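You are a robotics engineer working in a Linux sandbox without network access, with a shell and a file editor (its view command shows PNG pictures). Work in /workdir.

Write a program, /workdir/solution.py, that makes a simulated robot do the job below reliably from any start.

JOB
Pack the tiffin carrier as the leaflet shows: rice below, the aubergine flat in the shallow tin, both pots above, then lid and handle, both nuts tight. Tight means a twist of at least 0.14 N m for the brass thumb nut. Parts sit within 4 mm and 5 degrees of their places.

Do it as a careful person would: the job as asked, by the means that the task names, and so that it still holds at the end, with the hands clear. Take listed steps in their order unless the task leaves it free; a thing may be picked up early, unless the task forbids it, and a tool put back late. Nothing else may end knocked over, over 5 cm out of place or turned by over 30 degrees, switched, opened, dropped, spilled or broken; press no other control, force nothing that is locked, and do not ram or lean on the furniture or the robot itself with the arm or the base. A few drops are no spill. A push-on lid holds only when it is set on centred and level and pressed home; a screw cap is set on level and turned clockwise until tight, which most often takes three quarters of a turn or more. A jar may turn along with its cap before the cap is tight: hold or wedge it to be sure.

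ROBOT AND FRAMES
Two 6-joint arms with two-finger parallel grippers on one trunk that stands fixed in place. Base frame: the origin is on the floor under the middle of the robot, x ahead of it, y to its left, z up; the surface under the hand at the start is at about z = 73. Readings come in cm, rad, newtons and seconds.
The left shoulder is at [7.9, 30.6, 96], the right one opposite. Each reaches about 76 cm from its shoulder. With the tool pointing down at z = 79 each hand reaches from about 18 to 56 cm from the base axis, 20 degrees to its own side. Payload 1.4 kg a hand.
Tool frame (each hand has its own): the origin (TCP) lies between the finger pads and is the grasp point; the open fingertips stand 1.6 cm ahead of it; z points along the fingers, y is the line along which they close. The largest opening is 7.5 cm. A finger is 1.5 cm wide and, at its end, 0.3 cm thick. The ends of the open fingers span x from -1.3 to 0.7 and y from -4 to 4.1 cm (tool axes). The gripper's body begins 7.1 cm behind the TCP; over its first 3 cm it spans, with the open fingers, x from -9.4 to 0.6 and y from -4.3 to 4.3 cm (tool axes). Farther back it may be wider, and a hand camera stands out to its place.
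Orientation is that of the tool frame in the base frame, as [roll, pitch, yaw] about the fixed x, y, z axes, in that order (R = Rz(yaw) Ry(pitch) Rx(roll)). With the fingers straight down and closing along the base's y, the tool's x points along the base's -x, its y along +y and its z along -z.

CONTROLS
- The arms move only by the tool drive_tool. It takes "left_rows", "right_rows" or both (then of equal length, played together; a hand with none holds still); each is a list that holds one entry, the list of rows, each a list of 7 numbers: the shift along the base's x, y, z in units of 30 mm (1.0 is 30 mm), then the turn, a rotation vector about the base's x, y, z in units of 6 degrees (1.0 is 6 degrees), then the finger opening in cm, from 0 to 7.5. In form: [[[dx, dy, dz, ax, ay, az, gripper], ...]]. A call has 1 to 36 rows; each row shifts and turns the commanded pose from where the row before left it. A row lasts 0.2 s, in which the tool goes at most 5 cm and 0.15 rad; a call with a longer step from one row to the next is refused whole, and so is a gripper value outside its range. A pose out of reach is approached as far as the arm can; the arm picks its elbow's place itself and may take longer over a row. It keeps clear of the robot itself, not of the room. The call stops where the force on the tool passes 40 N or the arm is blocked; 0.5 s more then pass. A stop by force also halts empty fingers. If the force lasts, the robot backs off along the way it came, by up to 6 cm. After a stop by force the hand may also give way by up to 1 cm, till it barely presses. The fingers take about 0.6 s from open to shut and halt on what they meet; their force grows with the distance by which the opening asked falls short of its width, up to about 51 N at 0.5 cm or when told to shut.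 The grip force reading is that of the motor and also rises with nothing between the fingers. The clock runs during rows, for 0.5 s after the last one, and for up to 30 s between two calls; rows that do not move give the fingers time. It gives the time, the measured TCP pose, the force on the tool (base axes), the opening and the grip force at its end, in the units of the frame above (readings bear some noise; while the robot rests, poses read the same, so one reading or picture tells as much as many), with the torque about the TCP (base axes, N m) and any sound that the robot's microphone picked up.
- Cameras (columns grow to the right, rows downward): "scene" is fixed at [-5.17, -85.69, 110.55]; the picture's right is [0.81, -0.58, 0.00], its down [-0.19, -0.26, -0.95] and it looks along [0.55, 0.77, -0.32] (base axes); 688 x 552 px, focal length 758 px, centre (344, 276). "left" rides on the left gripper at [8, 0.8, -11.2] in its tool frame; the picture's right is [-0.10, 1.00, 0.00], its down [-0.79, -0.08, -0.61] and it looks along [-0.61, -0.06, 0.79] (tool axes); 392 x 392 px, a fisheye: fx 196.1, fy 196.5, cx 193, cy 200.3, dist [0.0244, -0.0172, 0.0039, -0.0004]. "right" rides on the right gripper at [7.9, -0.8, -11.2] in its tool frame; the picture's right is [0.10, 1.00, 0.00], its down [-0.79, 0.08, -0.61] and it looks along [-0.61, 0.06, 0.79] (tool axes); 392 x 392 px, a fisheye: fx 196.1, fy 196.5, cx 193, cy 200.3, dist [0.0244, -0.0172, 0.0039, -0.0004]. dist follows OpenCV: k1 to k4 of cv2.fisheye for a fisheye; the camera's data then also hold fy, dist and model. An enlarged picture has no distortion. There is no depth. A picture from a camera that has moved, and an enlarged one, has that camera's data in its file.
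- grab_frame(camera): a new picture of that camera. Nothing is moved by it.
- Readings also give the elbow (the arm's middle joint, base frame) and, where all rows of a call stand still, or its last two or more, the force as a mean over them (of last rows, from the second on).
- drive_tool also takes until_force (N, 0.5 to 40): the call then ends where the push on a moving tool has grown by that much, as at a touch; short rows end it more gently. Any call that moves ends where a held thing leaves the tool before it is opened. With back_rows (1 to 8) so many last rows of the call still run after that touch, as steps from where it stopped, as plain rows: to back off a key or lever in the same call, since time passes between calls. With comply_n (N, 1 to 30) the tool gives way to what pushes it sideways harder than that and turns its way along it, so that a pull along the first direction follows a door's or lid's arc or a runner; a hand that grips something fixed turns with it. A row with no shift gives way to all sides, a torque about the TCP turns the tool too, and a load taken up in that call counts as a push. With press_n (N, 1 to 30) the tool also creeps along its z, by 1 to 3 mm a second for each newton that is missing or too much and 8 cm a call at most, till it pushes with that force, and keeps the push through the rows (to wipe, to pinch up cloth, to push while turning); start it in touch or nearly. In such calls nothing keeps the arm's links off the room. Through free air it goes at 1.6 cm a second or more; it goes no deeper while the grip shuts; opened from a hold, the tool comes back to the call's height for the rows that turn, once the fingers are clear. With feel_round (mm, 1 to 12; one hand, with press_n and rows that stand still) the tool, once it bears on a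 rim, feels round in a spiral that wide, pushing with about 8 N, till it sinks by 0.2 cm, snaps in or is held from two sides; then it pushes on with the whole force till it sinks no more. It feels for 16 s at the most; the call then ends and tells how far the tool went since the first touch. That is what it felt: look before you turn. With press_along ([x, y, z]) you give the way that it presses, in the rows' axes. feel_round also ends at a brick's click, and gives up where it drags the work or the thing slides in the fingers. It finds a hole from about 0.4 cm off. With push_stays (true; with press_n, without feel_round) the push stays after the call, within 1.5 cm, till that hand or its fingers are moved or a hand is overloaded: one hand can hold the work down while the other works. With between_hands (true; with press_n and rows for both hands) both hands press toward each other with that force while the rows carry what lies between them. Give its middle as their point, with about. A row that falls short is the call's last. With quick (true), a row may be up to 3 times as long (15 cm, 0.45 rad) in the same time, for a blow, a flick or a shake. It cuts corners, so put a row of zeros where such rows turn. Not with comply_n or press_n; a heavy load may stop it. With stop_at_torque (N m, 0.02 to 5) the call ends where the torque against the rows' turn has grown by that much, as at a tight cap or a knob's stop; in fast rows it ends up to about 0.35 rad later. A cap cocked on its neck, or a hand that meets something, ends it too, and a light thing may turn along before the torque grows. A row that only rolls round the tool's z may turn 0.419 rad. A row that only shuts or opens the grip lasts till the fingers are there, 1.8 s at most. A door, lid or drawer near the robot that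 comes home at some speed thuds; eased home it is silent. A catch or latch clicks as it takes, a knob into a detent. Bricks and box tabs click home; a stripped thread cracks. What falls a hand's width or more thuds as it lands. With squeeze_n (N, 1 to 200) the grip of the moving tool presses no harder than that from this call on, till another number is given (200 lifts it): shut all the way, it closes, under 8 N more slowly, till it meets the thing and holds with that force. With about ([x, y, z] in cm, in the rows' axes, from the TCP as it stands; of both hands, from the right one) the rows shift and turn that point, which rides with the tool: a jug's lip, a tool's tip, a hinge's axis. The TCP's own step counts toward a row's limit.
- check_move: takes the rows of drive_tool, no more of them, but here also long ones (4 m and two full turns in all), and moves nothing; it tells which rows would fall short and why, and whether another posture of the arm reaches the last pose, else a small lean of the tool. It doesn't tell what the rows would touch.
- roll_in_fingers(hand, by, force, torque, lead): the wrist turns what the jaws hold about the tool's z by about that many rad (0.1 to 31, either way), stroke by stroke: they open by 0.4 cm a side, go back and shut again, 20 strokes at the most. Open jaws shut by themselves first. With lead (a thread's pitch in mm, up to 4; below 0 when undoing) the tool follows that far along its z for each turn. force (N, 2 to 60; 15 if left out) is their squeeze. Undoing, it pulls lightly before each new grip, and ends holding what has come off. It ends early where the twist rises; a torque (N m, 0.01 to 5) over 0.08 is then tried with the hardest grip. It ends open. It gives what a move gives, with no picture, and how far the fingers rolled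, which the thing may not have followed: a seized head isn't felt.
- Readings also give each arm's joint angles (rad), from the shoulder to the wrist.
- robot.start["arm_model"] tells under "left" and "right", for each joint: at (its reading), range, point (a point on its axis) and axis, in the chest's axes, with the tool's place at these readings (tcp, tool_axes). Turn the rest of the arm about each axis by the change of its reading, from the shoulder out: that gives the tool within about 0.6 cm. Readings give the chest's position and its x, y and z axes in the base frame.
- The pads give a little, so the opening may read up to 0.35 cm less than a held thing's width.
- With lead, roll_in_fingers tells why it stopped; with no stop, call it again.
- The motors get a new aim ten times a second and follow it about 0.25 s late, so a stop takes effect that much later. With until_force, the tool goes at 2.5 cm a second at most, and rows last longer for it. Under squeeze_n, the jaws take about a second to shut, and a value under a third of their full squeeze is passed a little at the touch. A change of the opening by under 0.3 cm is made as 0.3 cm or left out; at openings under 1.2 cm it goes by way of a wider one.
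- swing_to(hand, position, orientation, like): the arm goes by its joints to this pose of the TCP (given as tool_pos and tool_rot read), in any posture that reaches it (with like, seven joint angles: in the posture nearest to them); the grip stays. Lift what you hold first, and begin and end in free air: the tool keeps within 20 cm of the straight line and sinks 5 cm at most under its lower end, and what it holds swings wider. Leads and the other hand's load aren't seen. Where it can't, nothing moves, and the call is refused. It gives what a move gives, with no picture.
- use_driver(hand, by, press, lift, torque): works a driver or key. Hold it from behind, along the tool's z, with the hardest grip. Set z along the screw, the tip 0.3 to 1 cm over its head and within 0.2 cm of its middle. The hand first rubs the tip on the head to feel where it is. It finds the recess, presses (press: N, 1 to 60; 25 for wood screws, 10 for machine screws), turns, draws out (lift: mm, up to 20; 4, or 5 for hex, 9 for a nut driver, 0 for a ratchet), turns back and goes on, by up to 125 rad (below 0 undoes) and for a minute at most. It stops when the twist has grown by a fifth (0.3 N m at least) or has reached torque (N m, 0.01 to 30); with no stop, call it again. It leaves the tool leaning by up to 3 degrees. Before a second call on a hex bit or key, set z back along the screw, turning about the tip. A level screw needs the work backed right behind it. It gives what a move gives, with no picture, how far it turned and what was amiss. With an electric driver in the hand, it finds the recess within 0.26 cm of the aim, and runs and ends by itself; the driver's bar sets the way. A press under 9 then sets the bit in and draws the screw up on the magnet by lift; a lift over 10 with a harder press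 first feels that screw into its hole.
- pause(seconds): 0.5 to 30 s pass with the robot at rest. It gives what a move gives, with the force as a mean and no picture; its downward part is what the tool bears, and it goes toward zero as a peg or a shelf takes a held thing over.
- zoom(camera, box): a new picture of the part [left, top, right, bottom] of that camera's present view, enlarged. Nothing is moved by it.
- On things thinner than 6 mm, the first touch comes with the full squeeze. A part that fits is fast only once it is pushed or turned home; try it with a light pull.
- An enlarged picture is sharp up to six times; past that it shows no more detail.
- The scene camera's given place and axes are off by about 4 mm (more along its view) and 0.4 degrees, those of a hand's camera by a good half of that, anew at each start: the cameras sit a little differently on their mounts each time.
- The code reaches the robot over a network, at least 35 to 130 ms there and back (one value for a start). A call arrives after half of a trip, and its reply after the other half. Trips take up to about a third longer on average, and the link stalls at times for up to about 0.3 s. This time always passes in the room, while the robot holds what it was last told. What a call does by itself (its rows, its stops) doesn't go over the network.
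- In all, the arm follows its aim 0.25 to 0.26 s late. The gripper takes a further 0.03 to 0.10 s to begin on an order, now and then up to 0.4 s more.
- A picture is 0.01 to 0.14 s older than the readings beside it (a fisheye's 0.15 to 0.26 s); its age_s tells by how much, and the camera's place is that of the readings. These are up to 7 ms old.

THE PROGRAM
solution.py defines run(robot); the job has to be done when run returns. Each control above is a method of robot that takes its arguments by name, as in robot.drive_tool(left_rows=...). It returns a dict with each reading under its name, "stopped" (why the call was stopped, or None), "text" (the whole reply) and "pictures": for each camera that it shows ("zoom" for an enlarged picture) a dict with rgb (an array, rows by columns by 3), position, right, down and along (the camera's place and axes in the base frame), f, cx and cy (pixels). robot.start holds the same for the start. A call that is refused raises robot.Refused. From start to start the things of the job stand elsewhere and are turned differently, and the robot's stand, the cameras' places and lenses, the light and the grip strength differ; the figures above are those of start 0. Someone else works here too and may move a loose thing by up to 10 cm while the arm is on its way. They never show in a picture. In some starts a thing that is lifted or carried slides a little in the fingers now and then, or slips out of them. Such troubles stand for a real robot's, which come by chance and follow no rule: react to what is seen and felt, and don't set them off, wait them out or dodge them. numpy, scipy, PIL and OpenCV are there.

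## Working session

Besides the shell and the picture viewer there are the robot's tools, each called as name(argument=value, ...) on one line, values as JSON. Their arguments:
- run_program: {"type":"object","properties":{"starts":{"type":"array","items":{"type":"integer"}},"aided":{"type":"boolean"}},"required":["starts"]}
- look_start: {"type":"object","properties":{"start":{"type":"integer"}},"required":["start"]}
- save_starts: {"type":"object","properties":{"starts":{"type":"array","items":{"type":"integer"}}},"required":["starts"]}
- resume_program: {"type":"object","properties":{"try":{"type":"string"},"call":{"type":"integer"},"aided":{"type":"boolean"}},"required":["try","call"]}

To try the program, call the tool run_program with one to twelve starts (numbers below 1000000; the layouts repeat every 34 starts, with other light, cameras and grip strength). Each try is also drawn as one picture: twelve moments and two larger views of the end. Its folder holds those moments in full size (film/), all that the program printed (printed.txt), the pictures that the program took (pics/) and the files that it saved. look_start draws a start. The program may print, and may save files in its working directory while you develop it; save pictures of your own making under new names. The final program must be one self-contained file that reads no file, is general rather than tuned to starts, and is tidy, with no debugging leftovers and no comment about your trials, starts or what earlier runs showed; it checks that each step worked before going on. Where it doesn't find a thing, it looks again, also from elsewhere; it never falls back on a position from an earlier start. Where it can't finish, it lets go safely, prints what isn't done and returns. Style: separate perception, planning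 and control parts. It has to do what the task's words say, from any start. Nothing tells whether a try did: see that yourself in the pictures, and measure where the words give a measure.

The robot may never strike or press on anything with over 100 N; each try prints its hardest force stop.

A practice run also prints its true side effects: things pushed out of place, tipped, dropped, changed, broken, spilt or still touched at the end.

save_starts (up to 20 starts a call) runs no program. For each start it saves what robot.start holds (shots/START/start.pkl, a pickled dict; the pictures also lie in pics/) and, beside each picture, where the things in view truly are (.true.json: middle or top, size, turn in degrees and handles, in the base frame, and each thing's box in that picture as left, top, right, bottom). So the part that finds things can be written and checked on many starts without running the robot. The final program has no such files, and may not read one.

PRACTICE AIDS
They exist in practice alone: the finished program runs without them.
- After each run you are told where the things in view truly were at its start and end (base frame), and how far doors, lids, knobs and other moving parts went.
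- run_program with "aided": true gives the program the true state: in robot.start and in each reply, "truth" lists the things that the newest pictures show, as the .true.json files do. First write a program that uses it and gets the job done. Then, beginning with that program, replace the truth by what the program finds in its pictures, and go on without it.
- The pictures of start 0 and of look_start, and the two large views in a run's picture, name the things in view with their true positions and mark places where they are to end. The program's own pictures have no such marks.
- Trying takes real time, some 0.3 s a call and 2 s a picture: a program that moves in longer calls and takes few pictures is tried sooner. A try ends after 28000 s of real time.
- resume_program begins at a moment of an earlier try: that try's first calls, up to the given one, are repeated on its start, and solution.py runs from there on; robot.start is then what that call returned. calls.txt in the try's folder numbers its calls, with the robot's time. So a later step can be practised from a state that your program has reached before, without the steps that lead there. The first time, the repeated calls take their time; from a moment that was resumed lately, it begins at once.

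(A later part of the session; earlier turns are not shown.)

```bash
cd /workdir; cat src/40_kinematics.py src/42_grips.py src/44_plan.py
```

```text
# =============================================================================
# Planning: reach
# =============================================================================

DOWN = np.diag([-1.0, 1.0, -1.0])
SIDES = {'left': 1, 'right': -1}
JOINTS = [0, 1, 3, 4, 5, 6]


def hand_pose(position, yaw=0.0, lean=0.0):
    """Fingers down; yaw turns the hand, lean tips the fingers away from the camera."""
    return pose(position, rot(EZ * yaw) @ DOWN @ rot(-EY * lean))


class Linkage:
    """The joints of one arm, solved in closed form from the tool's pose."""

    def __init__(self, model, chest):
        points = np.array(model['point'])[JOINTS] + chest
        axes = np.array(model['axis'])[JOINTS]
        tool = pose(np.add(model['tcp'], chest), np.array(model['tool_axes']).T)
        wrist = points[5] + axes[5] * ((points[4] - points[5]) @ axes[5])
        self.base = np.r_[points[0, :2], points[1, 2]]
        self.links = np.linalg.norm(np.diff([self.base, *points[1:4], wrist], axis=0), axis=1)
        self.wrist = carry(inverse(tool), wrist)
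        angles, own_axes, _ = self.solve(tool)
        sign = np.sign((own_axes * axes).sum(1))[:, None]
        travel = np.array(model['range'])[JOINTS] - np.array(model['at'])[JOINTS, None]
        self.limits = np.sort(angles[:, None] + sign * travel)
        self.limits[2, 0] = max(self.limits[2, 0], 0.35)  # keeps the elbow bent

    def solve(self, tool):
        """Angle, axis and a point of each joint, for one pose or many."""
        offset, upper, fore, last = self.links
        x, z = tool[..., :3, 0], tool[..., :3, 2]
        wrist = tool[..., :3, 3] + tool[..., :3, :3] @ self.wrist
        out = unit((wrist - self.base) * [1, 1, 0])
        pitch = np.cross(EZ, out)
        link = unit(z - pitch * (z * pitch).sum(-1, keepdims=True))
        swivel = np.cross(pitch, link)
        shoulder, knuckle = self.base + offset * out, wrist - last * link
        ahead, up = ((knuckle - shoulder) * out).sum(-1), (knuckle - shoulder)[..., 2]
        cosine = (ahead ** 2 + up ** 2 - upper ** 2 - fore ** 2) / (2 * upper * fore)
        bend = np.arccos(np.clip(cosine, -1, 1))
        lift = np.arctan2(ahead, up) - np.arctan2(fore * np.sin(bend), upper + fore * np.cos(bend))
        slope = np.arctan2((link * out).sum(-1), link[..., 2]) % (2 * np.pi)
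        elbow = shoulder + upper * (out * np.sin(lift)[..., None] + EZ * np.cos(lift)[..., None])
        angles = [np.arctan2(out[..., 1], out[..., 0]), lift, bend, slope - lift - bend,
                  np.arctan2((np.cross(link, z) * swivel).sum(-1), (link * z).sum(-1)),
                  np.arctan2((np.cross(swivel, x) * z).sum(-1), (swivel * x).sum(-1))]
        return (np.stack(angles, -1),
                np.stack([EZ + 0 * z, pitch, pitch, pitch, swivel, z], -2),
                np.stack([self.base + 0 * z, shoulder, elbow, knuckle, wrist, wrist], -2))


# =============================================================================
# Planning: grips, and the room that a hand needs
# =============================================================================

OPEN = 7.5
ROOMY = 2.0  # more clearance than this is of no further use
LEANS = (0, 11, -11, 22, -22, 33, -30, 44)
FALLEN_LEANS = (60, -46, 90, -90, 150, -136, 180)  # for a nut that lies on its side or its head


class Grips:
    """The ways to hold a shape, as tool poses in its frame.

    `poses[turn, kind]` runs over the turns that leave the shape looking the
    same. Each of `spots` is (pose, cost) of the top of what the fingers pinch;
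    they go `depth` below it. They open to between `narrow` and `wide`.
    """

    def __init__(self, shape, width, squeeze, depth, spots, offset=0.2, slack=1.4, leans=LEANS):
        self.width, self.squeeze, self.depth = width, squeeze, depth
        self.narrow, self.wide = width + slack, min(width + 2.0, OPEN)
        tip, *corners, _ = FINGER[0]
        kinds, costs = [], []
        for (spot, cost), lean in itertools.product(spots, np.radians(leans)):
            tool = hand_pose((0, 0, 0), 0, lean) @ pose((offset, 0, depth / 2 - tip))
            lowest = carry(tool, [(x, 0, tip) for x in corners])[:, 2].min()
            kinds.append(spot @ raised(tool, -depth - min(lowest, -0.2)))
            costs.append(cost + 3 * lean ** 2)
        turns = np.linspace(0, 2 * np.pi, shape.symmetry or 24, endpoint=False)
        self.poses = np.array([turned(yaw) for yaw in turns])[:, None] @ np.array(kinds)
        self.costs = np.array(costs)


def on_top(height):
    return [(pose(EZ * height), 0.0)]


def wall_grips(tin, depth):
    wall = pose((0, (TIN_RADIUS + TIN_BORE) / 2, tin.height))
    return Grips(tin, 0.25, 200, depth,
                 [(turned(aside) @ wall @ turned(flip), 1.5 * abs(aside))
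                  for aside in np.radians([0, 12, -12, 26, -26, 45, -45, 62, -62]) for flip in (0, np.pi)], 0.4)


GRIPS = {
    FRAME: Grips(FRAME, 0.6, 200, 4.0, [(at_rod(1, ROD_HEIGHT) @ turned(yaw), 5 * np.cos(yaw) ** 2)
                                        for yaw in np.arange(0, 2 * np.pi, 15 * DEG)], 0.6),
    RICE_TIN: wall_grips(RICE_TIN, 1.4),
    SHALLOW_TIN: wall_grips(SHALLOW_TIN, 2.0),
    DEEP_TIN: wall_grips(DEEP_TIN, 2.2),
    ROUND: Grips(ROUND, 4.75, 3.5, 1.35, on_top(1.7), slack=0.7),
    DAL_POT: Grips(DAL_POT, 5.6, 15, 1.9, on_top(3.37), slack=0.7),
    CHUTNEY_POT: Grips(CHUTNEY_POT, 5.6, 15, 1.9, on_top(3.37), slack=0.7),
    LID: Grips(LID, 2.6, 25, 1.3, on_top(2.43)),
    BAR: Grips(BAR, 1.5, 30, 2.0, [(pose(EZ * 4.25, rot(EX * roll)) @ pose(EZ * 0.75), 4 * abs(roll))
                                   for roll in np.radians([0, 15, -15, 30, -30])]),
    NUT: Grips(NUT, 2.5, 20, 1.15, on_top(1.6), 0.1, leans=LEANS + FALLEN_LEANS),
}


@cache
def hand_balls(opening):
    """Centres in the tool's frame and radii of balls that fill the gripper.

    They grow with the distance from the fingertips, as the doubt about them does.
    """
    sections = np.array(FINGER[::-1]).T
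    balls = []
    for z in (1.42, 1.0, 0.55, 0.1, -0.4, -0.9, -1.5, -2.2, -3.0, -3.9, -4.8, -5.8):
        back, front, thick = (np.interp(z, sections[0], values) for values in sections[1:])
        balls += [(x, end * (opening + thick) / 2, z, thick / 2) for end in ENDS
                  for x in np.linspace(back + thick / 2, front - thick / 2, 3 if z > -1 else 5)]
    balls += [(x, y, -7.7, 1.1) for x in np.linspace(-8.3, -0.5, 5) for y in np.linspace(-3.4, 3.4, 4)]
    balls += [(-4.4, 0, z, 3.2) for z in (-11, -14, -17, -20)]
    balls += [(x, 0, -12.8, 0.7) for x in (0.5, 2.5, 4.5, 6.5)] + [(8.8, 0, -12.5, 2.3)]
    balls = np.array(balls)
    return balls[:, :3], balls[:, 3] + 0.03 * np.linalg.norm(balls[:, [0, 2]] - (0, 1.5), axis=1)


def arm_balls(hand, tools, opening):
    """Centres and radii of balls that fill a hand and its wrist at some tool poses."""
    centres, radii = hand_balls(round(opening, 1))
    _, axes, points = hand.linkage.solve(tools)
    wrist = np.stack([points[..., 4, :] - 4.5 * axes[..., 4, :], points[..., 3, :]], -2)
    centres = centres @ np.swapaxes(tools[..., :3, :3], -1, -2) + tools[..., None, :3, 3]
    return np.concatenate([centres, wrist], -2), np.r_[radii, 4.2, 4.5]


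def clearance(centres, radii, shape, place):
    """How far each set of balls stays from a shape at some place."""
    points = carry(inverse(place), centres)
    radii = np.broadcast_to(radii, points.shape[:-1])
    gaps = np.full(radii.shape, ROOMY)
    near = ((np.hypot(points[..., 0], points[..., 1]) < shape.radius + radii + ROOMY)
            & (points[..., 2] < shape.height + radii + ROOMY))
    if near.any():
        gaps[near] = np.minimum(shape.distance(points[near]) - radii[near], ROOMY)
    return gaps.min(-1)


def tightness(room, least, scale):
    """A cost that grows as some room runs out."""
    return np.where(room > least, scale / np.maximum(room, least), np.inf)


def reach_costs(hand, tools):
    return tightness(hand.room(tools), 0.05, 0.15)


def clearance_costs(hand, tools, rise, opening, obstacles):
    column = raised(tools[..., None, :, :], np.linspace(0, rise, 1 + int(rise / 4)))
    balls = arm_balls(hand, column, opening)
    return sum(tightness(clearance(*balls, *obstacle).min(-1), 0.06, 0.35) - 0.35 / ROOMY
               for obstacle in obstacles)


def descent_costs(hand, tools, rise, opening, obstacles):
    """The cost of coming straight down by `rise` to each of some tool poses."""
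    costs = np.maximum(reach_costs(hand, tools), reach_costs(hand, raised(tools, rise)))
    within = np.isfinite(costs)
    costs[within] += clearance_costs(hand, tools[within], rise, opening, obstacles)
    return costs


# =============================================================================
# Planning: who takes a thing how, where it goes, and by which way
# =============================================================================

APPROACH = 4.5  # height from which a hand comes down on a loose thing
OVER_RODS = ROD_HEIGHT + 1.2
DETOUR = 4.0  # cost of setting a thing down on the way
STROKE = 7  # steps of 15 degrees through which a hand turns a nut
ON_BOARD = ((*-BOARD_HALF, BOARD_HEIGHT), BOARD_HALF)  # corners in the board's frame
BESIDE_BOARD = ((-18, -54, 0), (18, -39.5))

Move = namedtuple('Move', 'cost hand grip goal')
NO_MOVE = Move(np.inf, None, None, None)


def cheapest(moves):
    return min(moves, key=lambda move: move.cost, default=NO_MOVE)


def with_stroke(costs):
    """For each upright grip on a nut, the worst cost on a clockwise stroke from there."""
    worst = np.max([np.roll(costs, step, -2) for step in range(STROKE + 1)], axis=0)
    worst[..., 1:] = np.inf
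    return worst


def heading(hand, tool):
    """A hand's yaw, counted without the jump at half a turn."""
    out = hand.linkage.solve(tool)[0][0]
    return out + wrap(np.arctan2(-tool[0, 1], tool[1, 1]) - out)


def leg(hand, start, end):
    """Poses along a straight line."""
    swing = heading(hand, end) - heading(hand, start)
    unswung = pose(end[:3, 3], rot(-EZ * swing) @ end[:3, :3])
    distance, angle = gap(start, unswung)
    path = []
    for share in np.linspace(0, 1, 2 + int(max(distance / 1.5, (abs(swing) + angle) / 0.12))):
        step = between(start, unswung, share)
        path.append(pose(step[:3, 3], rot(EZ * swing * share) @ step[:3, :3]))


def drawn_in(hand, tool):
    """A pose, brought toward the shoulder if that puts it in easy reach."""
    inward = unit((hand.linkage.base - tool[:3, 3]) * (1, 1, 0))
    options = np.array([pose(inward * way) @ tool for way in (0, 2, 4, -3, 7, -6, 10, 14, 18)])
    return options[np.minimum(hand.room(options), 0.1).argmax()]


def elbow_room(shape, spots, others):
    """Seen from above, how far a shape at each of some spots is from some other placed shapes."""
    def cells(points):
        return np.round((points[..., :2] + (0, 90)) / CELL).astype(np.int32).clip(0, 599)

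    free = np.ones((600, 600), np.uint8)
    for other, place in others:
        cv2.fillConvexPoly(free, cv2.convexHull(cells(carry(place, other.skin()))), 0)
    room = CELL * cv2.distanceTransform(free, cv2.DIST_L2, 5).clip(max=99)
    points = np.vstack([np.unique((shape.skin() * (2, 2, 0)).round(), axis=0) / 2, shape.face, shape.middle])
    under = cells(np.swapaxes(spots @ np.c_[points, np.ones(len(points))].T, 1, 2))
    return room[under[..., 1], under[..., 0]].min(1)


class Planner:
    """Weighs reach and clearance on what the estimate holds; it moves nothing."""

    def __init__(self, estimate, carrier):
        self.estimate, self.carrier = estimate, carrier
        self.rests = {hand: hand_pose((27, 30 * SIDES[hand.side], 100)) for hand in estimate.hands}

    def obstacles(self, hand=None, without=()):
        """What a hand has to keep clear of while the other one rests."""
        found = [(body.shape, body.pose) for body in self.estimate.things
                 if body not in without and body.parent not in self.rests]
        found += [(hand_shape(OPEN), rest) for other, rest in self.rests.items() if hand not in (other, None)]
        if self.estimate.board.known:
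            found.append((FURNITURE, self.estimate.board.pose))
        return found + [(STAND, np.eye(4))] + [(SHOULDER, pose(each.linkage.base)) for each in self.rests]

    def pick_costs(self, hand, body, place=None, without=()):
        """The cost of each grip on a thing where it is, or would be."""
        place, grips = body.pose if place is None else place, GRIPS[body.kind]
        tools = place @ grips.poses
        cameras = (raised(tools, APPROACH) @ hand.mount)[..., :3, 3]
        blind = STAND.hides(place[:3, 3], cameras.reshape(-1, 3), 1.0).reshape(tools.shape[:2])
        obstacles = self.obstacles(hand, [body, *without]) + [(body.shape, place)]
        return descent_costs(hand, tools, APPROACH, grips.narrow, obstacles) + grips.costs + 2 * blind

    def packing(self, hand, body, goal, place=None):
        """A hand's best way to take a thing straight to its place in the carrier."""
        grips = GRIPS[body.kind]
        costs = descent_costs(hand, self.carrier.pose @ goal @ grips.poses, OVER_RODS - goal[2, 3],
                              grips.narrow, self.obstacles(hand, [body]))
        return self.paired(hand, grips, self.pick_costs(hand, body, place), costs, goal)

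    def reseating(self, hand, body, goal):
        """A hand's best way to put right, without turning it, a thing that sits badly in the carrier."""
        grips, yaw = GRIPS[body.kind], yaw_of(levelled(inverse(self.carrier.pose) @ body.pose))
        goal = goal @ turned(np.pi * round(yaw / np.pi) if body.shape.symmetry else yaw)
        costs = grips.costs + sum(
            descent_costs(hand, place @ grips.poses, OVER_RODS - goal[2, 3], grips.narrow, self.obstacles(hand, [body]))
            for place in (body.pose, self.carrier.pose @ goal))
        return Move(costs.min(), hand, grips.poses.reshape(-1, 4, 4)[costs.argmin()], goal)

    def stroke(self, hand, nut):
        """A hand's best stroke on a nut; the move's grip is where it begins, its goal the angle."""
        grips = GRIPS[NUT].poses[:, 0]
        costs = descent_costs(hand, nut.pose @ grips, 2.5, GRIPS[NUT].wide, self.obstacles(hand, [nut]))
        worst = np.maximum.accumulate([np.roll(costs, step) for step in range(14)])[1:]
        angles = np.arange(1, 14) * 15 * DEG
        total = worst + 12 / angles[:, None]
        length, first = np.unravel_index(total.argmin(), total.shape)
        return Move(total.min(), hand, grips[first], angles[length])

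    def opening(self, hand, body, tool):
        """The opening that leaves the fingers as clear of a thing as of what stands round it."""
        grips, obstacles = GRIPS[body.kind], self.obstacles(hand, [body])

        def gaps(opening):
            centres, radii = arm_balls(hand, raised(tool, (0, 1.5, 3)), opening)
            return np.min([clearance(centres[..., None, :], radii[:, None], *other) for other in obstacles], axis=0)

        shut = gaps(grips.width) - 0.1
        return next((opening for opening in np.arange(grips.wide, grips.narrow, -0.1)
                     if (gaps(opening) > shut.clip(max=0.4 * (opening - grips.width))).all()), grips.narrow)

    def roomiest(self, shape, goal):
        """The place near the leaflet's where a thing keeps best clear of a tin's wall and of what it holds."""
        if shape not in (ROUND, DAL_POT, CHUTNEY_POT):
            return goal
        shifts = strip(*[np.linspace(-0.6, 0.6, 31)] * 2, 0)
        room = self.carrier.shape.distance(carry(goal, ring(shape.radius, 1.0, 48)) + shifts[:, None]).min(1)
        enough = TIN_BORE - shape.radius - apart(goal, np.eye(4))
        return pose(shifts[(room.clip(max=enough) - 0.05 * np.linalg.norm(shifts, axis=1)).argmax()]) @ goal

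    @staticmethod
    def paired(hand, grips, taking, leaving, goal):
        """The grip that suits both ends; the thing may arrive turned by its symmetry."""
        total = taking.min(0) + leaving.min(0)
        kind = total.argmin()
        first, last = (grips.poses[costs[:, kind].argmin(), kind] for costs in (taking, leaving))
        return Move(total[kind], hand, first, goal @ last @ inverse(first))

    def spots(self, shape, step, areas):
        """Poses in which a shape stands wholly on one of some level areas."""
        found = []
        for (low, high), turn in itertools.product(areas, range(6 if shape.symmetry else 1)):
            half = carry(turned(turn * np.pi / 6), shape.face).max(0) + 1.0
            xs, ys = (np.arange(low[k] + half[k], high[k] - half[k], step) for k in (0, 1))
            found += [upright(x, y, low[2], turn * np.pi / 6) for x in xs for y in ys]
        return self.estimate.board.pose @ np.array(found)

    def setting_down(self, hand, body, spots, taking):
        grips, obstacles = GRIPS[body.kind], self.obstacles(hand, [body])
        return [self.paired(hand, grips, taking,
                            descent_costs(hand, spot @ grips.poses, APPROACH, grips.narrow, obstacles), spot)
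                for spot in spots]

    def parking_spots(self, body, kept_free=None):
        """Some free spots on the board, in easy reach first."""
        spots = self.spots(body.shape, 1.5, [ON_BOARD, BESIDE_BOARD])
        low = [(other.shape, other.pose) for other in self.estimate.things if other not in (body, self.estimate.board)]
        tall = [(FRAME, self.carrier.pose if kept_free is None else kept_free)] if body is not self.carrier else []
        room = np.minimum(elbow_room(body.shape, spots, low), elbow_room(body.shape, spots, tall) - 1.5)
        far = np.sort([apart(spots, pose(hand.linkage.base)) for hand in self.estimate.hands], axis=0)
        costs = (tightness(room, 0.8, 4.0) + (far[0] - 38).clip(0) / 3 + (far[1] - 40).clip(0, 15) / 4
                 + (24 + body.shape.radius - spots[:, 0, 3]).clip(0) / 3)
        chosen = []
        for _ in range(14 if body.shape.symmetry else 7):
            if np.isfinite(costs.min()):
                chosen.append(spots[costs.argmin()])
                costs[(apart(spots, chosen[-1]) < 7) & (abs(spots[:, :3, 0] @ chosen[-1][:3, 0]) > 0.8)] = np.inf
        return chosen

    def parking(self, body, goal, kept_free=None):
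        """The best way to set a thing down where it can be packed from; the cost is that of both moves."""
        spots, moves = self.parking_spots(body, kept_free), []
        for hand in self.estimate.hands:
            taking = self.pick_costs(hand, body)
            if np.isfinite(taking.min()):
                moves += self.setting_down(hand, body, spots, taking)
        best = NO_MOVE
        for move in sorted(moves, key=lambda move: move.cost):
            if move.cost + 1.5 < best.cost:
                onward = min(self.packing(hand, body, goal, move.goal).cost if kept_free is None
                             else self.pick_costs(hand, body, move.goal).min() for hand in self.estimate.hands)
                best = cheapest([best, move._replace(cost=move.cost + onward)])
        return best

    def righting(self, nut):
        """The best way to tip a fallen nut by most of a quarter turn, or else to where there is room for that."""
        spots = [spot @ turned(yaw) for spot in self.parking_spots(nut) for yaw in np.arange(12) * np.pi / 6]
        for turn in (73 * DEG, 0):
            tipped = pose(rotation=rot(EY * max(tilt_of(nut.pose) - turn, 0)))
            tipped = raised(tipped, -carry(tipped, NUT.skin())[:, 2].min())
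            best = cheapest(move for hand in self.estimate.hands
                            for move in self.setting_down(hand, nut, spots @ tipped, self.pick_costs(hand, nut)))
            if np.isfinite(best.cost):
                break
        return best

    def refuge(self, hand, body):
        """Where a hand can set down what it holds, as it holds it."""
        turns = np.array([turned(yaw) for yaw in np.arange(12) * np.pi / 6])
        spots = (np.array(self.parking_spots(body))[:, None] @ turns).reshape(-1, 4, 4)
        costs = descent_costs(hand, spots @ inverse(body.local), APPROACH, GRIPS[body.kind].narrow, self.obstacles(hand))
        return spots[costs.argmin()]

    def site_costs(self, sites, body, goal, stack):
        """For each site of the frame: the cost of packing a part, and how much the frame is in its way."""
        grips, frame, rise = GRIPS[body.kind], self.carrier.pose, OVER_RODS - goal[2, 3]
        packing, taken = np.full(len(sites), 50.0), []
        for hand in self.estimate.hands:
            taking = self.pick_costs(hand, body, without=[self.carrier])
            leaving = clearance_costs(hand, frame @ goal @ grips.poses, 0, grips.narrow, [(stack, frame)])
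            usable = leaving + grips.costs < 4
            leaving = np.where(usable, leaving, np.inf) + np.zeros((len(sites), 1, 1))
            leaving[:, usable] += [reach_costs(hand, raised(site @ goal, rise) @ grips.poses[usable]) for site in sites]
            leaving = (with_stroke(leaving) if body.shape is NUT else leaving).min(1)
            packing = np.minimum(packing, (leaving + np.minimum(taking.min(0), grips.costs + DETOUR + 1)).min(1))
            taken += [(cost, hand, grip) for cost, grip in zip(taking.ravel(), grips.poses.reshape(-1, 4, 4))]
        taken.sort(key=lambda option: option[0])
        hindrance = np.full(len(sites), np.inf if np.isfinite(taken[0][0]) else 0)
        for cost, hand, grip in taken[:12]:
            centres, radii = arm_balls(hand, body.pose @ grip, grips.narrow)
            centres = (centres - sites[:, None, :3, 3]) @ sites[:, :3, :3]
            if np.isfinite(cost):
                hindrance = np.minimum(hindrance, cost - taken[0][0] - 0.5
                                       + tightness(clearance(centres, radii + 0.7, PACKED, np.eye(4)), 0.1, 1.0))
        return packing, hindrance + tightness(elbow_room(FRAME, sites, [(body.shape, body.pose)]), 1.4, 2.0)

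    def site(self, parts):
        """Where and which way round the frame is best packed, and what is in the way there."""
        spots = self.spots(FRAME, 2.5, [ON_BOARD])
        spots = spots[(spots[:, 0, 3] > 30) & (spots[:, 0, 3] < 45) & (abs(spots[:, 1, 3]) < 15)]
        sites = np.array([spot @ turned(yaw) for spot in (self.carrier.pose, *spots) for yaw in (0, np.pi)])
        stack, in_way = self.carrier.shape, {}
        costs = (np.arange(len(sites)) > 1) * (DETOUR if stack is FRAME else 6 * DETOUR)
        for body, goal in parts:
            packing, hindrance = self.site_costs(sites, body, goal, stack)
            costs += packing + hindrance.clip(max=DETOUR + 1)
            in_way[body] = hindrance > DETOUR + 1
            stack = stack.joined(body.shape, goal)
        choice = costs.argmin()
        return sites[choice], [body for body in in_way if in_way[body][choice] and choice > 1]

    def route(self, hand, end):
        """The shortest clear way to a pose: up, across and down."""
        start, load, obstacles = hand.pose, self.estimate.load(hand), self.obstacles(hand)
        skin = carry(load.local, load.shape.skin()) if load else np.zeros((0, 3))

        def gaps(path):
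            centres, radii = arm_balls(hand, path, hand.opening)
            centres = np.hstack([centres, skin @ np.swapaxes(path[:, :3, :3], 1, 2) + path[:, None, :3, 3]])
            return np.array([clearance(centres, np.pad(radii, (0, len(skin))), *other) for other in obstacles])

        at_ends = gaps(np.array([start, end])).T[..., None].clip(max=0.5) - 0.2
        least_room = min(0.03, hand.room(start) - 0.02, hand.room(end) - 0.02)

        def risk(path):
            # Near its ends, a way need not be much clearer than they are.
            wanted = np.minimum(*(clear + 0.3 * apart(path, place) + 2 * abs(path - place)[:, :3, :3].max((1, 2))
                                  for clear, place in zip(at_ends, (start, end)))).clip(max=1.6)
            return 60 * (wanted - gaps(path)).max().clip(0) + 2000 * (least_room - hand.room(path)).max().clip(0)

        def length(path):
            return np.linalg.norm(np.diff(path[:, :3, 3], axis=0), axis=1).sum()

        def climbs(place):
            legs = [leg(hand, place, drawn_in(hand, raised(place, rise)) if rise else place)
                    for rise in (0, 2.5, 5, 8, 12, 16, 21) if place[2, 3] + rise < 104 or not rise]
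            return [(length(path) + risk(path), path) for path in legs]

        options = []
        for (up_cost, up), (down_cost, down) in itertools.product(climbs(start), climbs(end)):
            across = leg(hand, up[-1], down[-1])
            side = unit(np.cross(EZ, (down[-1] - up[-1])[:3, 3]))
            inward = unit((hand.linkage.base - across[len(across) // 2, :3, 3]) * (1, 1, 0))
            for bend in (0 * side, 7 * side, -7 * side, 6 * inward, 13 * inward, -6 * inward):
                bent = across.copy()
                bent[:, :3, 3] += np.outer(np.sin(np.linspace(0, np.pi, len(bent))), bend)
                options.append((up_cost + down_cost + length(bent), up, bent, down[::-1]))
        best_cost, best = np.inf, None
        for cost, up, across, down in sorted(options, key=lambda option: option[0]):
            if cost < best_cost and (total := cost + risk(across)) < best_cost:
                best_cost, best = total, np.vstack([up, across, down])
        return best if best_cost < length(best) + 80 else None

    def lookouts(self, hand, target):
        """Poses high over the table from which a hand's camera sees a point, the best first."""
        tools = np.array([hand_pose((x, y * SIDES[hand.side], 99.5), yaw * DEG, lean * DEG)
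                          for x in range(22, 53, 6) for y in range(4, 50, 6)
                          for yaw in range(-90, 91, 30) for lean in (-15, 0, 15, 32)])
        cameras = tools @ hand.mount
        seen = (np.linalg.inv(tools) @ np.r_[target, 1])[:, :3]
        sight = seen - hand.mount[:3, 3]
        costs = (tightness(hand.room(tools), 0.12, 0.1) + ((np.linalg.norm(sight, axis=1) - 34) / 8) ** 2
                 + 8 * (1 - unit(sight) @ unit(EZ - 0.25 * EX))
                 + 5 * hand_shape(OPEN).hides(hand.mount[:3, 3], seen, 1.5)
                 + 5 * STAND.hides(target, cameras[:, :3, 3], 1.5))
        order = np.argsort(costs)[:150]
        tools, costs = tools[order], costs[order]
        costs += 10 * clearance_costs(hand, tools, 0, OPEN, self.obstacles(hand))
        found = []
        for _ in range(3):
            if np.isfinite(costs.min()):
                found.append(tools[costs.argmin()])
                costs[apart(tools @ hand.mount, found[-1] @ hand.mount) < 14] = np.inf
        return found

    def watch(self, site):
        """Lets each resting hand look at the tops of the rods from the side."""
        for hand in self.rests:
            spots = np.array([(x, y * SIDES[hand.side], 99.5) for x in range(26, 56, 3) for y in range(16, 46, 3)])
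            tools = np.array([hand_pose(spot, np.arctan2(*(site[:3, 3] - spot)[1::-1]), lean * DEG)
                              for spot in spots for lean in (35, 45, 55)])
            sight = unit((np.linalg.inv(tools) @ site @ (0, 0, ROD_HEIGHT + 2, 1))[:, :3] - hand.mount[:3, 3])
            costs = (tightness(hand.room(tools), 0.12, 0.1) + ((apart(tools, site) - 30) / 3) ** 2
                     + 10 * (-0.4 - sight[:, 0]).clip(0))
            self.rests[hand] = tools[costs.argmin()]
```

```bash
cd /workdir; cat src/50_arm.py src/52_handling.py
```

```text
# =============================================================================
# Control: one arm
# =============================================================================

FAST, CAREFUL, SLOW = 3.2, 2.2, 0.7  # cm a row
TURN_LENGTH = 25.0  # cm of travel that take as long as a turn of one rad
WRIST_SLACK = 1.4 * DEG
STILL, TCP = np.zeros(6), np.zeros(3)


class Setback(Exception):
    """A step did not work out."""


class Arm:
    """Drives one hand through true poses."""

    def __init__(self, robot, estimate, side):
        self.robot, self.estimate, self.side = robot, estimate, side
        self.hand = estimate.add_hand(side, Linkage(robot.start['arm_model'][side], robot.start['chest position']))
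        self.opening, self.torque = OPEN, 0.0
        self.note(robot.start)
        self.eye = Eye(robot, estimate, self.hand)

    def note(self, reply):
        self.hand.opening = reply[f'{self.side}_grip_width']
        self.torque = reply[f'{self.side}_wrist_torque'][2]
        turn = Rotation.from_euler('xyz', reply[f'{self.side}_tool_rot']).as_matrix()
        self.estimate.hand_moved(self.hand, pose(reply[f'{self.side}_tool_pos'], turn))

    def play(self, steps, **options):
        """Sends steps, each a shift and a rotation vector; tells why they were stopped, if they were."""
        rows = [np.r_[step[:3] / 3, step[3:] / (6 * DEG), self.opening].round(5).tolist() for step in steps]
        for first in range(0, len(rows), 36):
            try:
                reply = self.robot.drive_tool(**{f'{self.side}_rows': [rows[first:first + 36]]}, **options)
            except self.robot.Refused as refusal:
                return str(refusal)
            self.note(reply)
            if reply['stopped'] or 'out of reach' in reply['text']:
                return reply['stopped']
        return None

    def steps_along(self, path, speed):
        """Steps from the present reading through some true poses, gentle at both ends."""
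        path = [self.hand.pose, *path]
        ways = np.cumsum([0] + [1e-6 + max(np.multiply(gap(*pair), (1, TURN_LENGTH))) for pair in zip(path, path[1:])])
        count = int(ways[-1] / speed) + (2 if ways[-1] > speed else 1)
        paces = np.minimum(np.arange(count) + 1, count - np.arange(count)).clip(max=2)
        places = np.interp(np.cumsum(paces) / paces.sum() * ways[-1], ways, np.arange(len(path)) - 1e-9)
        readings = [self.hand.reading] + [
            self.hand.reading_for(between(*path[int(place):int(place) + 2], place % 1)) for place in places]
        return [np.r_[(new - old)[:3, 3], rotvec(new[:3, :3] @ old[:3, :3].T)]
                for old, new in zip(readings, readings[1:])]

    def follow(self, path, speed, rest=2):
        stopped = self.play(self.steps_along(path, speed) + [STILL] * rest)
        distance, angle = gap(self.hand.pose, path[-1])
        if stopped or distance > 3 or angle > 0.25:
            raise Setback(stopped or 'the arm fell short')

    def nudge(self, centre, shift, yaw):
        """Shifts a point of the tool by the three large joints, since those of the wrist stick."""
        reading = self.hand.reading
        _, axes, points = self.hand.linkage.solve(reading)
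        angles = np.zeros(6)
        angles[:3] = np.linalg.solve(np.cross(axes, carry(reading, centre) - points)[:3].T, shift)
        angles[5] = (angles[0] - yaw) * (abs(yaw) > 0.25 * DEG)
        step = np.r_[angles @ np.cross(axes, reading[:3, 3] - points), angles @ axes]
        if stopped := self.play([step, STILL, STILL]):
            raise Setback(stopped)

    def miss(self, target, centre):
        """The shift of a point of the tool and the turn that are still to be made."""
        return (carry(target, centre) - carry(self.hand.pose, centre),
                rotvec(target[:3, :3] @ self.hand.pose[:3, :3].T))

    def approach(self, target, speed, centre=TCP):
        """Goes straight to a pose, but leaves out a turn that is too small for the wrist."""
        shift, turn = self.miss(target, centre)
        self.follow([target if np.linalg.norm(turn) > WRIST_SLACK else pose(shift) @ self.hand.pose], speed)

    def settle(self, target, tolerance, centre=TCP, reach=1.0, tries=6):
        """Brings the soft arm to a pose, as judged within some reach of a point of the tool.

        Tells how far off it stays.
        """
        for left in range(tries, -1, -1):
            shift, turn = self.miss(target, centre)
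            off = np.linalg.norm(np.r_[shift * (1, 1, 0.5), reach * turn[2]])
            crooked = np.linalg.norm(turn) > WRIST_SLACK and left > tries - 3
            if not left or off < tolerance and not crooked:
                return off
            if crooked or off > 0.5 or shift[2] < -0.4:
                self.approach(target, SLOW if off < 1 else CAREFUL, centre)
            else:
                self.nudge(centre, shift, turn[2] * (reach * abs(turn[2]) > tolerance / 2))

    def turning(self, axis, angle, speed):
        """Steps that turn the hand clockwise about the z axis of a frame."""
        path = [axis @ turned(-part) @ inverse(axis) @ self.hand.pose for part in np.linspace(0, angle, 24)]
        return np.array(self.steps_along(path, speed * TURN_LENGTH))

    def swivel(self, steps, **options):
        return self.play([*steps, STILL, STILL], quick=bool(abs(steps[:, 3:]).max() > 0.14), **options)

    def feel_in(self):
        """Presses lightly down and feels round until what is held sinks in."""
        down = -self.hand.reading[:3, :3] @ self.hand.pose[2, :3]
        self.play([STILL] * 5, press_n=5, press_along=down.tolist(), feel_round=5)

    def grip(self, opening, squeeze=200):
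        if opening != self.opening:
            self.opening = opening
            self.play([STILL] * 2, squeeze_n=squeeze)


# =============================================================================
# Control: finding, picking up and setting down
# =============================================================================

SEARCH_SPOTS = [(0, 27), (0, -27), (0, 0), (-14, 42), (14, 42), (-14, -42), (14, -42),
                (-14, 14), (-14, -14), (14, 14), (14, -14)]  # in the board's frame


class Handler:
    """The two arms at work on the things of the estimate."""

    def __init__(self, robot):
        self.estimate = Estimate()
        arms = [Arm(robot, self.estimate, side) for side in SIDES]
        self.arms = {arm.hand: arm for arm in arms}
        self.carrier = self.estimate.add('frame', FRAME)
        self.carrier_seen = True
        self.planner = Planner(self.estimate, self.carrier)

    def other(self, arm):
        return next(other for other in self.arms.values() if other is not arm)

    def nearest(self, point):
        return min(self.arms.values(), key=lambda arm: np.linalg.norm(arm.hand.linkage.base - point))

    def travel(self, arm, target):
        path = self.planner.route(arm.hand, target)
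        if path is None:
            raise Setback('there is no clear way')
        arm.follow(path, CAREFUL if self.estimate.load(arm.hand) else FAST, rest=3)

    def rest(self, arm):
        distance, angle = gap(arm.hand.pose, self.planner.rests[arm.hand])
        if distance > 3 or angle > 0.15:
            self.travel(arm, self.planner.rests[arm.hand])
            arm.grip(OPEN)
            self.look(arm)

    def reach(self, arm, target):
        """Brings one hand to a pose, with the other one out of the way."""
        self.rest(self.other(arm))
        self.travel(arm, target)

    def on_carrier(self, body):
        return body is not self.carrier and apart(body.pose, self.carrier.pose) < (9 if body.pose[2, 3] > 80 else 5)

    def look(self, arm):
        """Follows all that a hand sees; what has gone from its place is sought in the same picture."""
        fits = arm.eye.look()
        self.seek(arm, [body for body, fit in fits.items() if fit.share > 0.8 and not fit.good
                        and body.parent is None and body.shape not in FIXED and not self.on_carrier(body)])
        return fits

    @staticmethod
    def seek(arm, bodies):
        """Searches a hand's last picture for some things; those not found keep their places."""
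        for body in bodies:
            body.known = False
        if bodies:
            arm.eye.discover()
        for body in bodies:
            body.known = True

    def get_bearings(self):
        """Each hand looks at the whole board, which tells it how its readings err."""
        for arm in self.arms.values():
            start = arm.hand.pose
            arm.follow([raised(start, 100 - start[2, 3]), self.planner.rests[arm.hand]], FAST)
        for arm in self.arms.values():
            sign = SIDES[arm.side]
            for target in (hand_pose((32, 10 * sign, 100), 0, 0.15), hand_pose((40, 16 * sign, 99), -1.3 * sign, 0.1),
                           self.planner.rests[arm.hand]):
                self.travel(arm, target)
                arm.eye.look()
                arm.eye.calibrate()
                if not self.estimate.board.known:
                    arm.eye.find_board()
                else:
                    arm.eye.find_platter()
        if not self.estimate.board.known:
            raise Setback('the board was not found')

    def search(self, bodies, near=None):
        """Looks round, from one place after another, until some things are found."""
        targets = carry(self.estimate.board.pose, np.pad(SEARCH_SPOTS, ((0, 0), (0, 1)), constant_values=2))
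        if near is not None:
            near = np.r_[near[:2], self.estimate.floor([near]) + 1]
            targets = sorted([near, *targets], key=lambda target: np.linalg.norm(target - near))
        for rank, target in itertools.product(range(3), targets):
            if all(body.known for body in bodies):
                return
            arm = self.nearest(target)
            for lookout in self.planner.lookouts(arm.hand, target)[rank:rank + 1]:
                self.reach(arm, lookout)
                arm.grip(OPEN)
                self.look(arm)
                arm.eye.discover()
        if lost := [body.name for body in bodies if not body.known]:
            raise Setback(f'not found: {", ".join(lost)}')

    def confirm(self, arm, body):
        """Measures a loose thing afresh from close by."""
        self.estimate.loosen(body, body.shape.spread(0.3, 0.03, 0.2, 2))
        overview = self.look(arm).get(body)
        if overview and overview.share < 0.3:
            return
        if not arm.eye.examine(body).good and not (overview and overview.good):
            body.known = False
            raise Setback(f'the {body.name} is not where it was')

    def pick(self, arm, body, grip, lift=2.5):
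        grips = GRIPS[body.kind]
        expected = body.pose @ grip
        arm.grip(self.planner.opening(arm.hand, body, expected))
        self.reach(arm, raised(expected, APPROACH))
        for height in (APPROACH, grips.depth + 0.8):
            arm.settle(raised(body.pose @ grip, height), 0.5)
            self.confirm(arm, body)
            distance, angle = gap(expected, body.pose @ grip)
            if distance > 1.5 or angle > 0.2:
                raise Setback(f'the {body.name} has moved')
        arm.settle(raised(body.pose @ grip, grips.depth + 0.5), 0.15)
        arm.approach(body.pose @ grip, SLOW)
        blocked = arm.miss(body.pose @ grip, TCP)[0][2] < -1.0
        if blocked or all(arm.settle(body.pose @ grip, tolerance, tries=2) > 0.35 for tolerance in (0.08, 0.25)):
            raise Setback(f'the fingers did not get round the {body.name}')
        arm.grip(0.0, grips.squeeze)
        if not self.holds(arm, body):
            raise Setback(f'the fingers missed the {body.name}')
        self.estimate.hand_over(body, arm.hand)
        self.estimate.loosen(body, body.shape.spread(0.15, 0.1, 1 if body.shape is NUT else 3, 3))
        arm.follow([raised(arm.hand.pose, lift)], SLOW)

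    @staticmethod
    def holds(arm, body):
        width = GRIPS[body.kind].width
        return max(width - 0.55, 0.12) < arm.hand.opening < width + 0.45

    def observe(self, arm, body):
        """Measures a thing against the carrier with both hands' cameras; tells whether they saw it."""
        carrier = self.carrier
        self.estimate.loosen(body, body.shape.spread(0.06, 0.06, 0.3 if body.shape is NUT else 0.7, 0.7))
        self.estimate.loosen(carrier, spread_of(0.08, 0.005, 0.02, 0.4))
        near = body is not carrier and apart(body.pose, carrier.pose) < 12
        fits, seen = [fit for other, fit in arm.eye.look().items() if other is carrier], False
        for eye, margin in [(arm.eye, 2.0), (self.other(arm).eye, 3.0)][:1 + near]:
            view = eye.close_up(body.centre, body.shape.extent + margin)
            fits += [eye.track(view, part) for part in self.estimate.things
                     if carrier in (part, part.parent) and part is not body]
            seen |= eye.track(view, body, () if seen else DOUBTS).good
        self.carrier_seen = not near or any(fit.good for fit in fits)
        return seen

    def release(self, arm, body, rise):
        """Lets go of a thing that stands, lifts the hand clear and looks at the result."""
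        self.estimate.hand_over(body, None)
        arm.grip(self.planner.opening(arm.hand, body, arm.hand.pose))
        arm.follow(raised(arm.hand.pose, np.linspace(0, rise, 6)), CAREFUL, rest=3)

    def set_down(self, arm, body, spot):
        """Stands a held thing on the board."""
        self.reach(arm, raised(spot, 2.0) @ inverse(body.local))
        self.observe(arm, body)
        arm.settle(raised(spot, 0.8) @ inverse(body.local), 0.25, body.local[:3, 3])
        arm.approach(raised(spot, -0.2) @ inverse(body.local), SLOW / 2, body.local[:3, 3])
        self.release(arm, body, APPROACH)
        if tilt_of(spot) > 5 * DEG:
            body.known = False
        else:
            self.estimate.put(body, levelled(body.pose, spot[2, 3]), body.shape.spread(0.5, 0.02, 0.05, 3))
            self.confirm(arm, body)

    def shift(self, body, move):
        """Takes a loose thing to another spot on the board."""
        if not np.isfinite(move.cost):
            raise Setback(f'no grip suits the {body.name}')
        self.pick(self.arms[move.hand], body, move.grip)
        self.set_down(self.arms[move.hand], body, move.goal)

    def recover(self):
        """After a setback: sets down what is still held and frees the fingers."""
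        carrier_lost = not self.carrier_seen
        for arm in self.arms.values():
            if carrier_lost and not self.estimate.load(arm.hand):
                arm.eye.snap()
                self.seek(arm, [self.carrier])
        for arm in self.arms.values():
            if body := self.estimate.load(arm.hand):
                if self.holds(arm, body):
                    self.observe(arm, body)
                    self.set_down(arm, body, self.planner.refuge(arm.hand, body))
                else:
                    self.estimate.hand_over(body, None)
                    body.known = False
            if arm.opening == 0:
                arm.grip(min(arm.hand.opening + 1.4, OPEN))
                arm.follow([raised(arm.hand.pose, 3)], SLOW)
        self.carrier.known &= not carrier_lost
        self.carrier_seen = True
```

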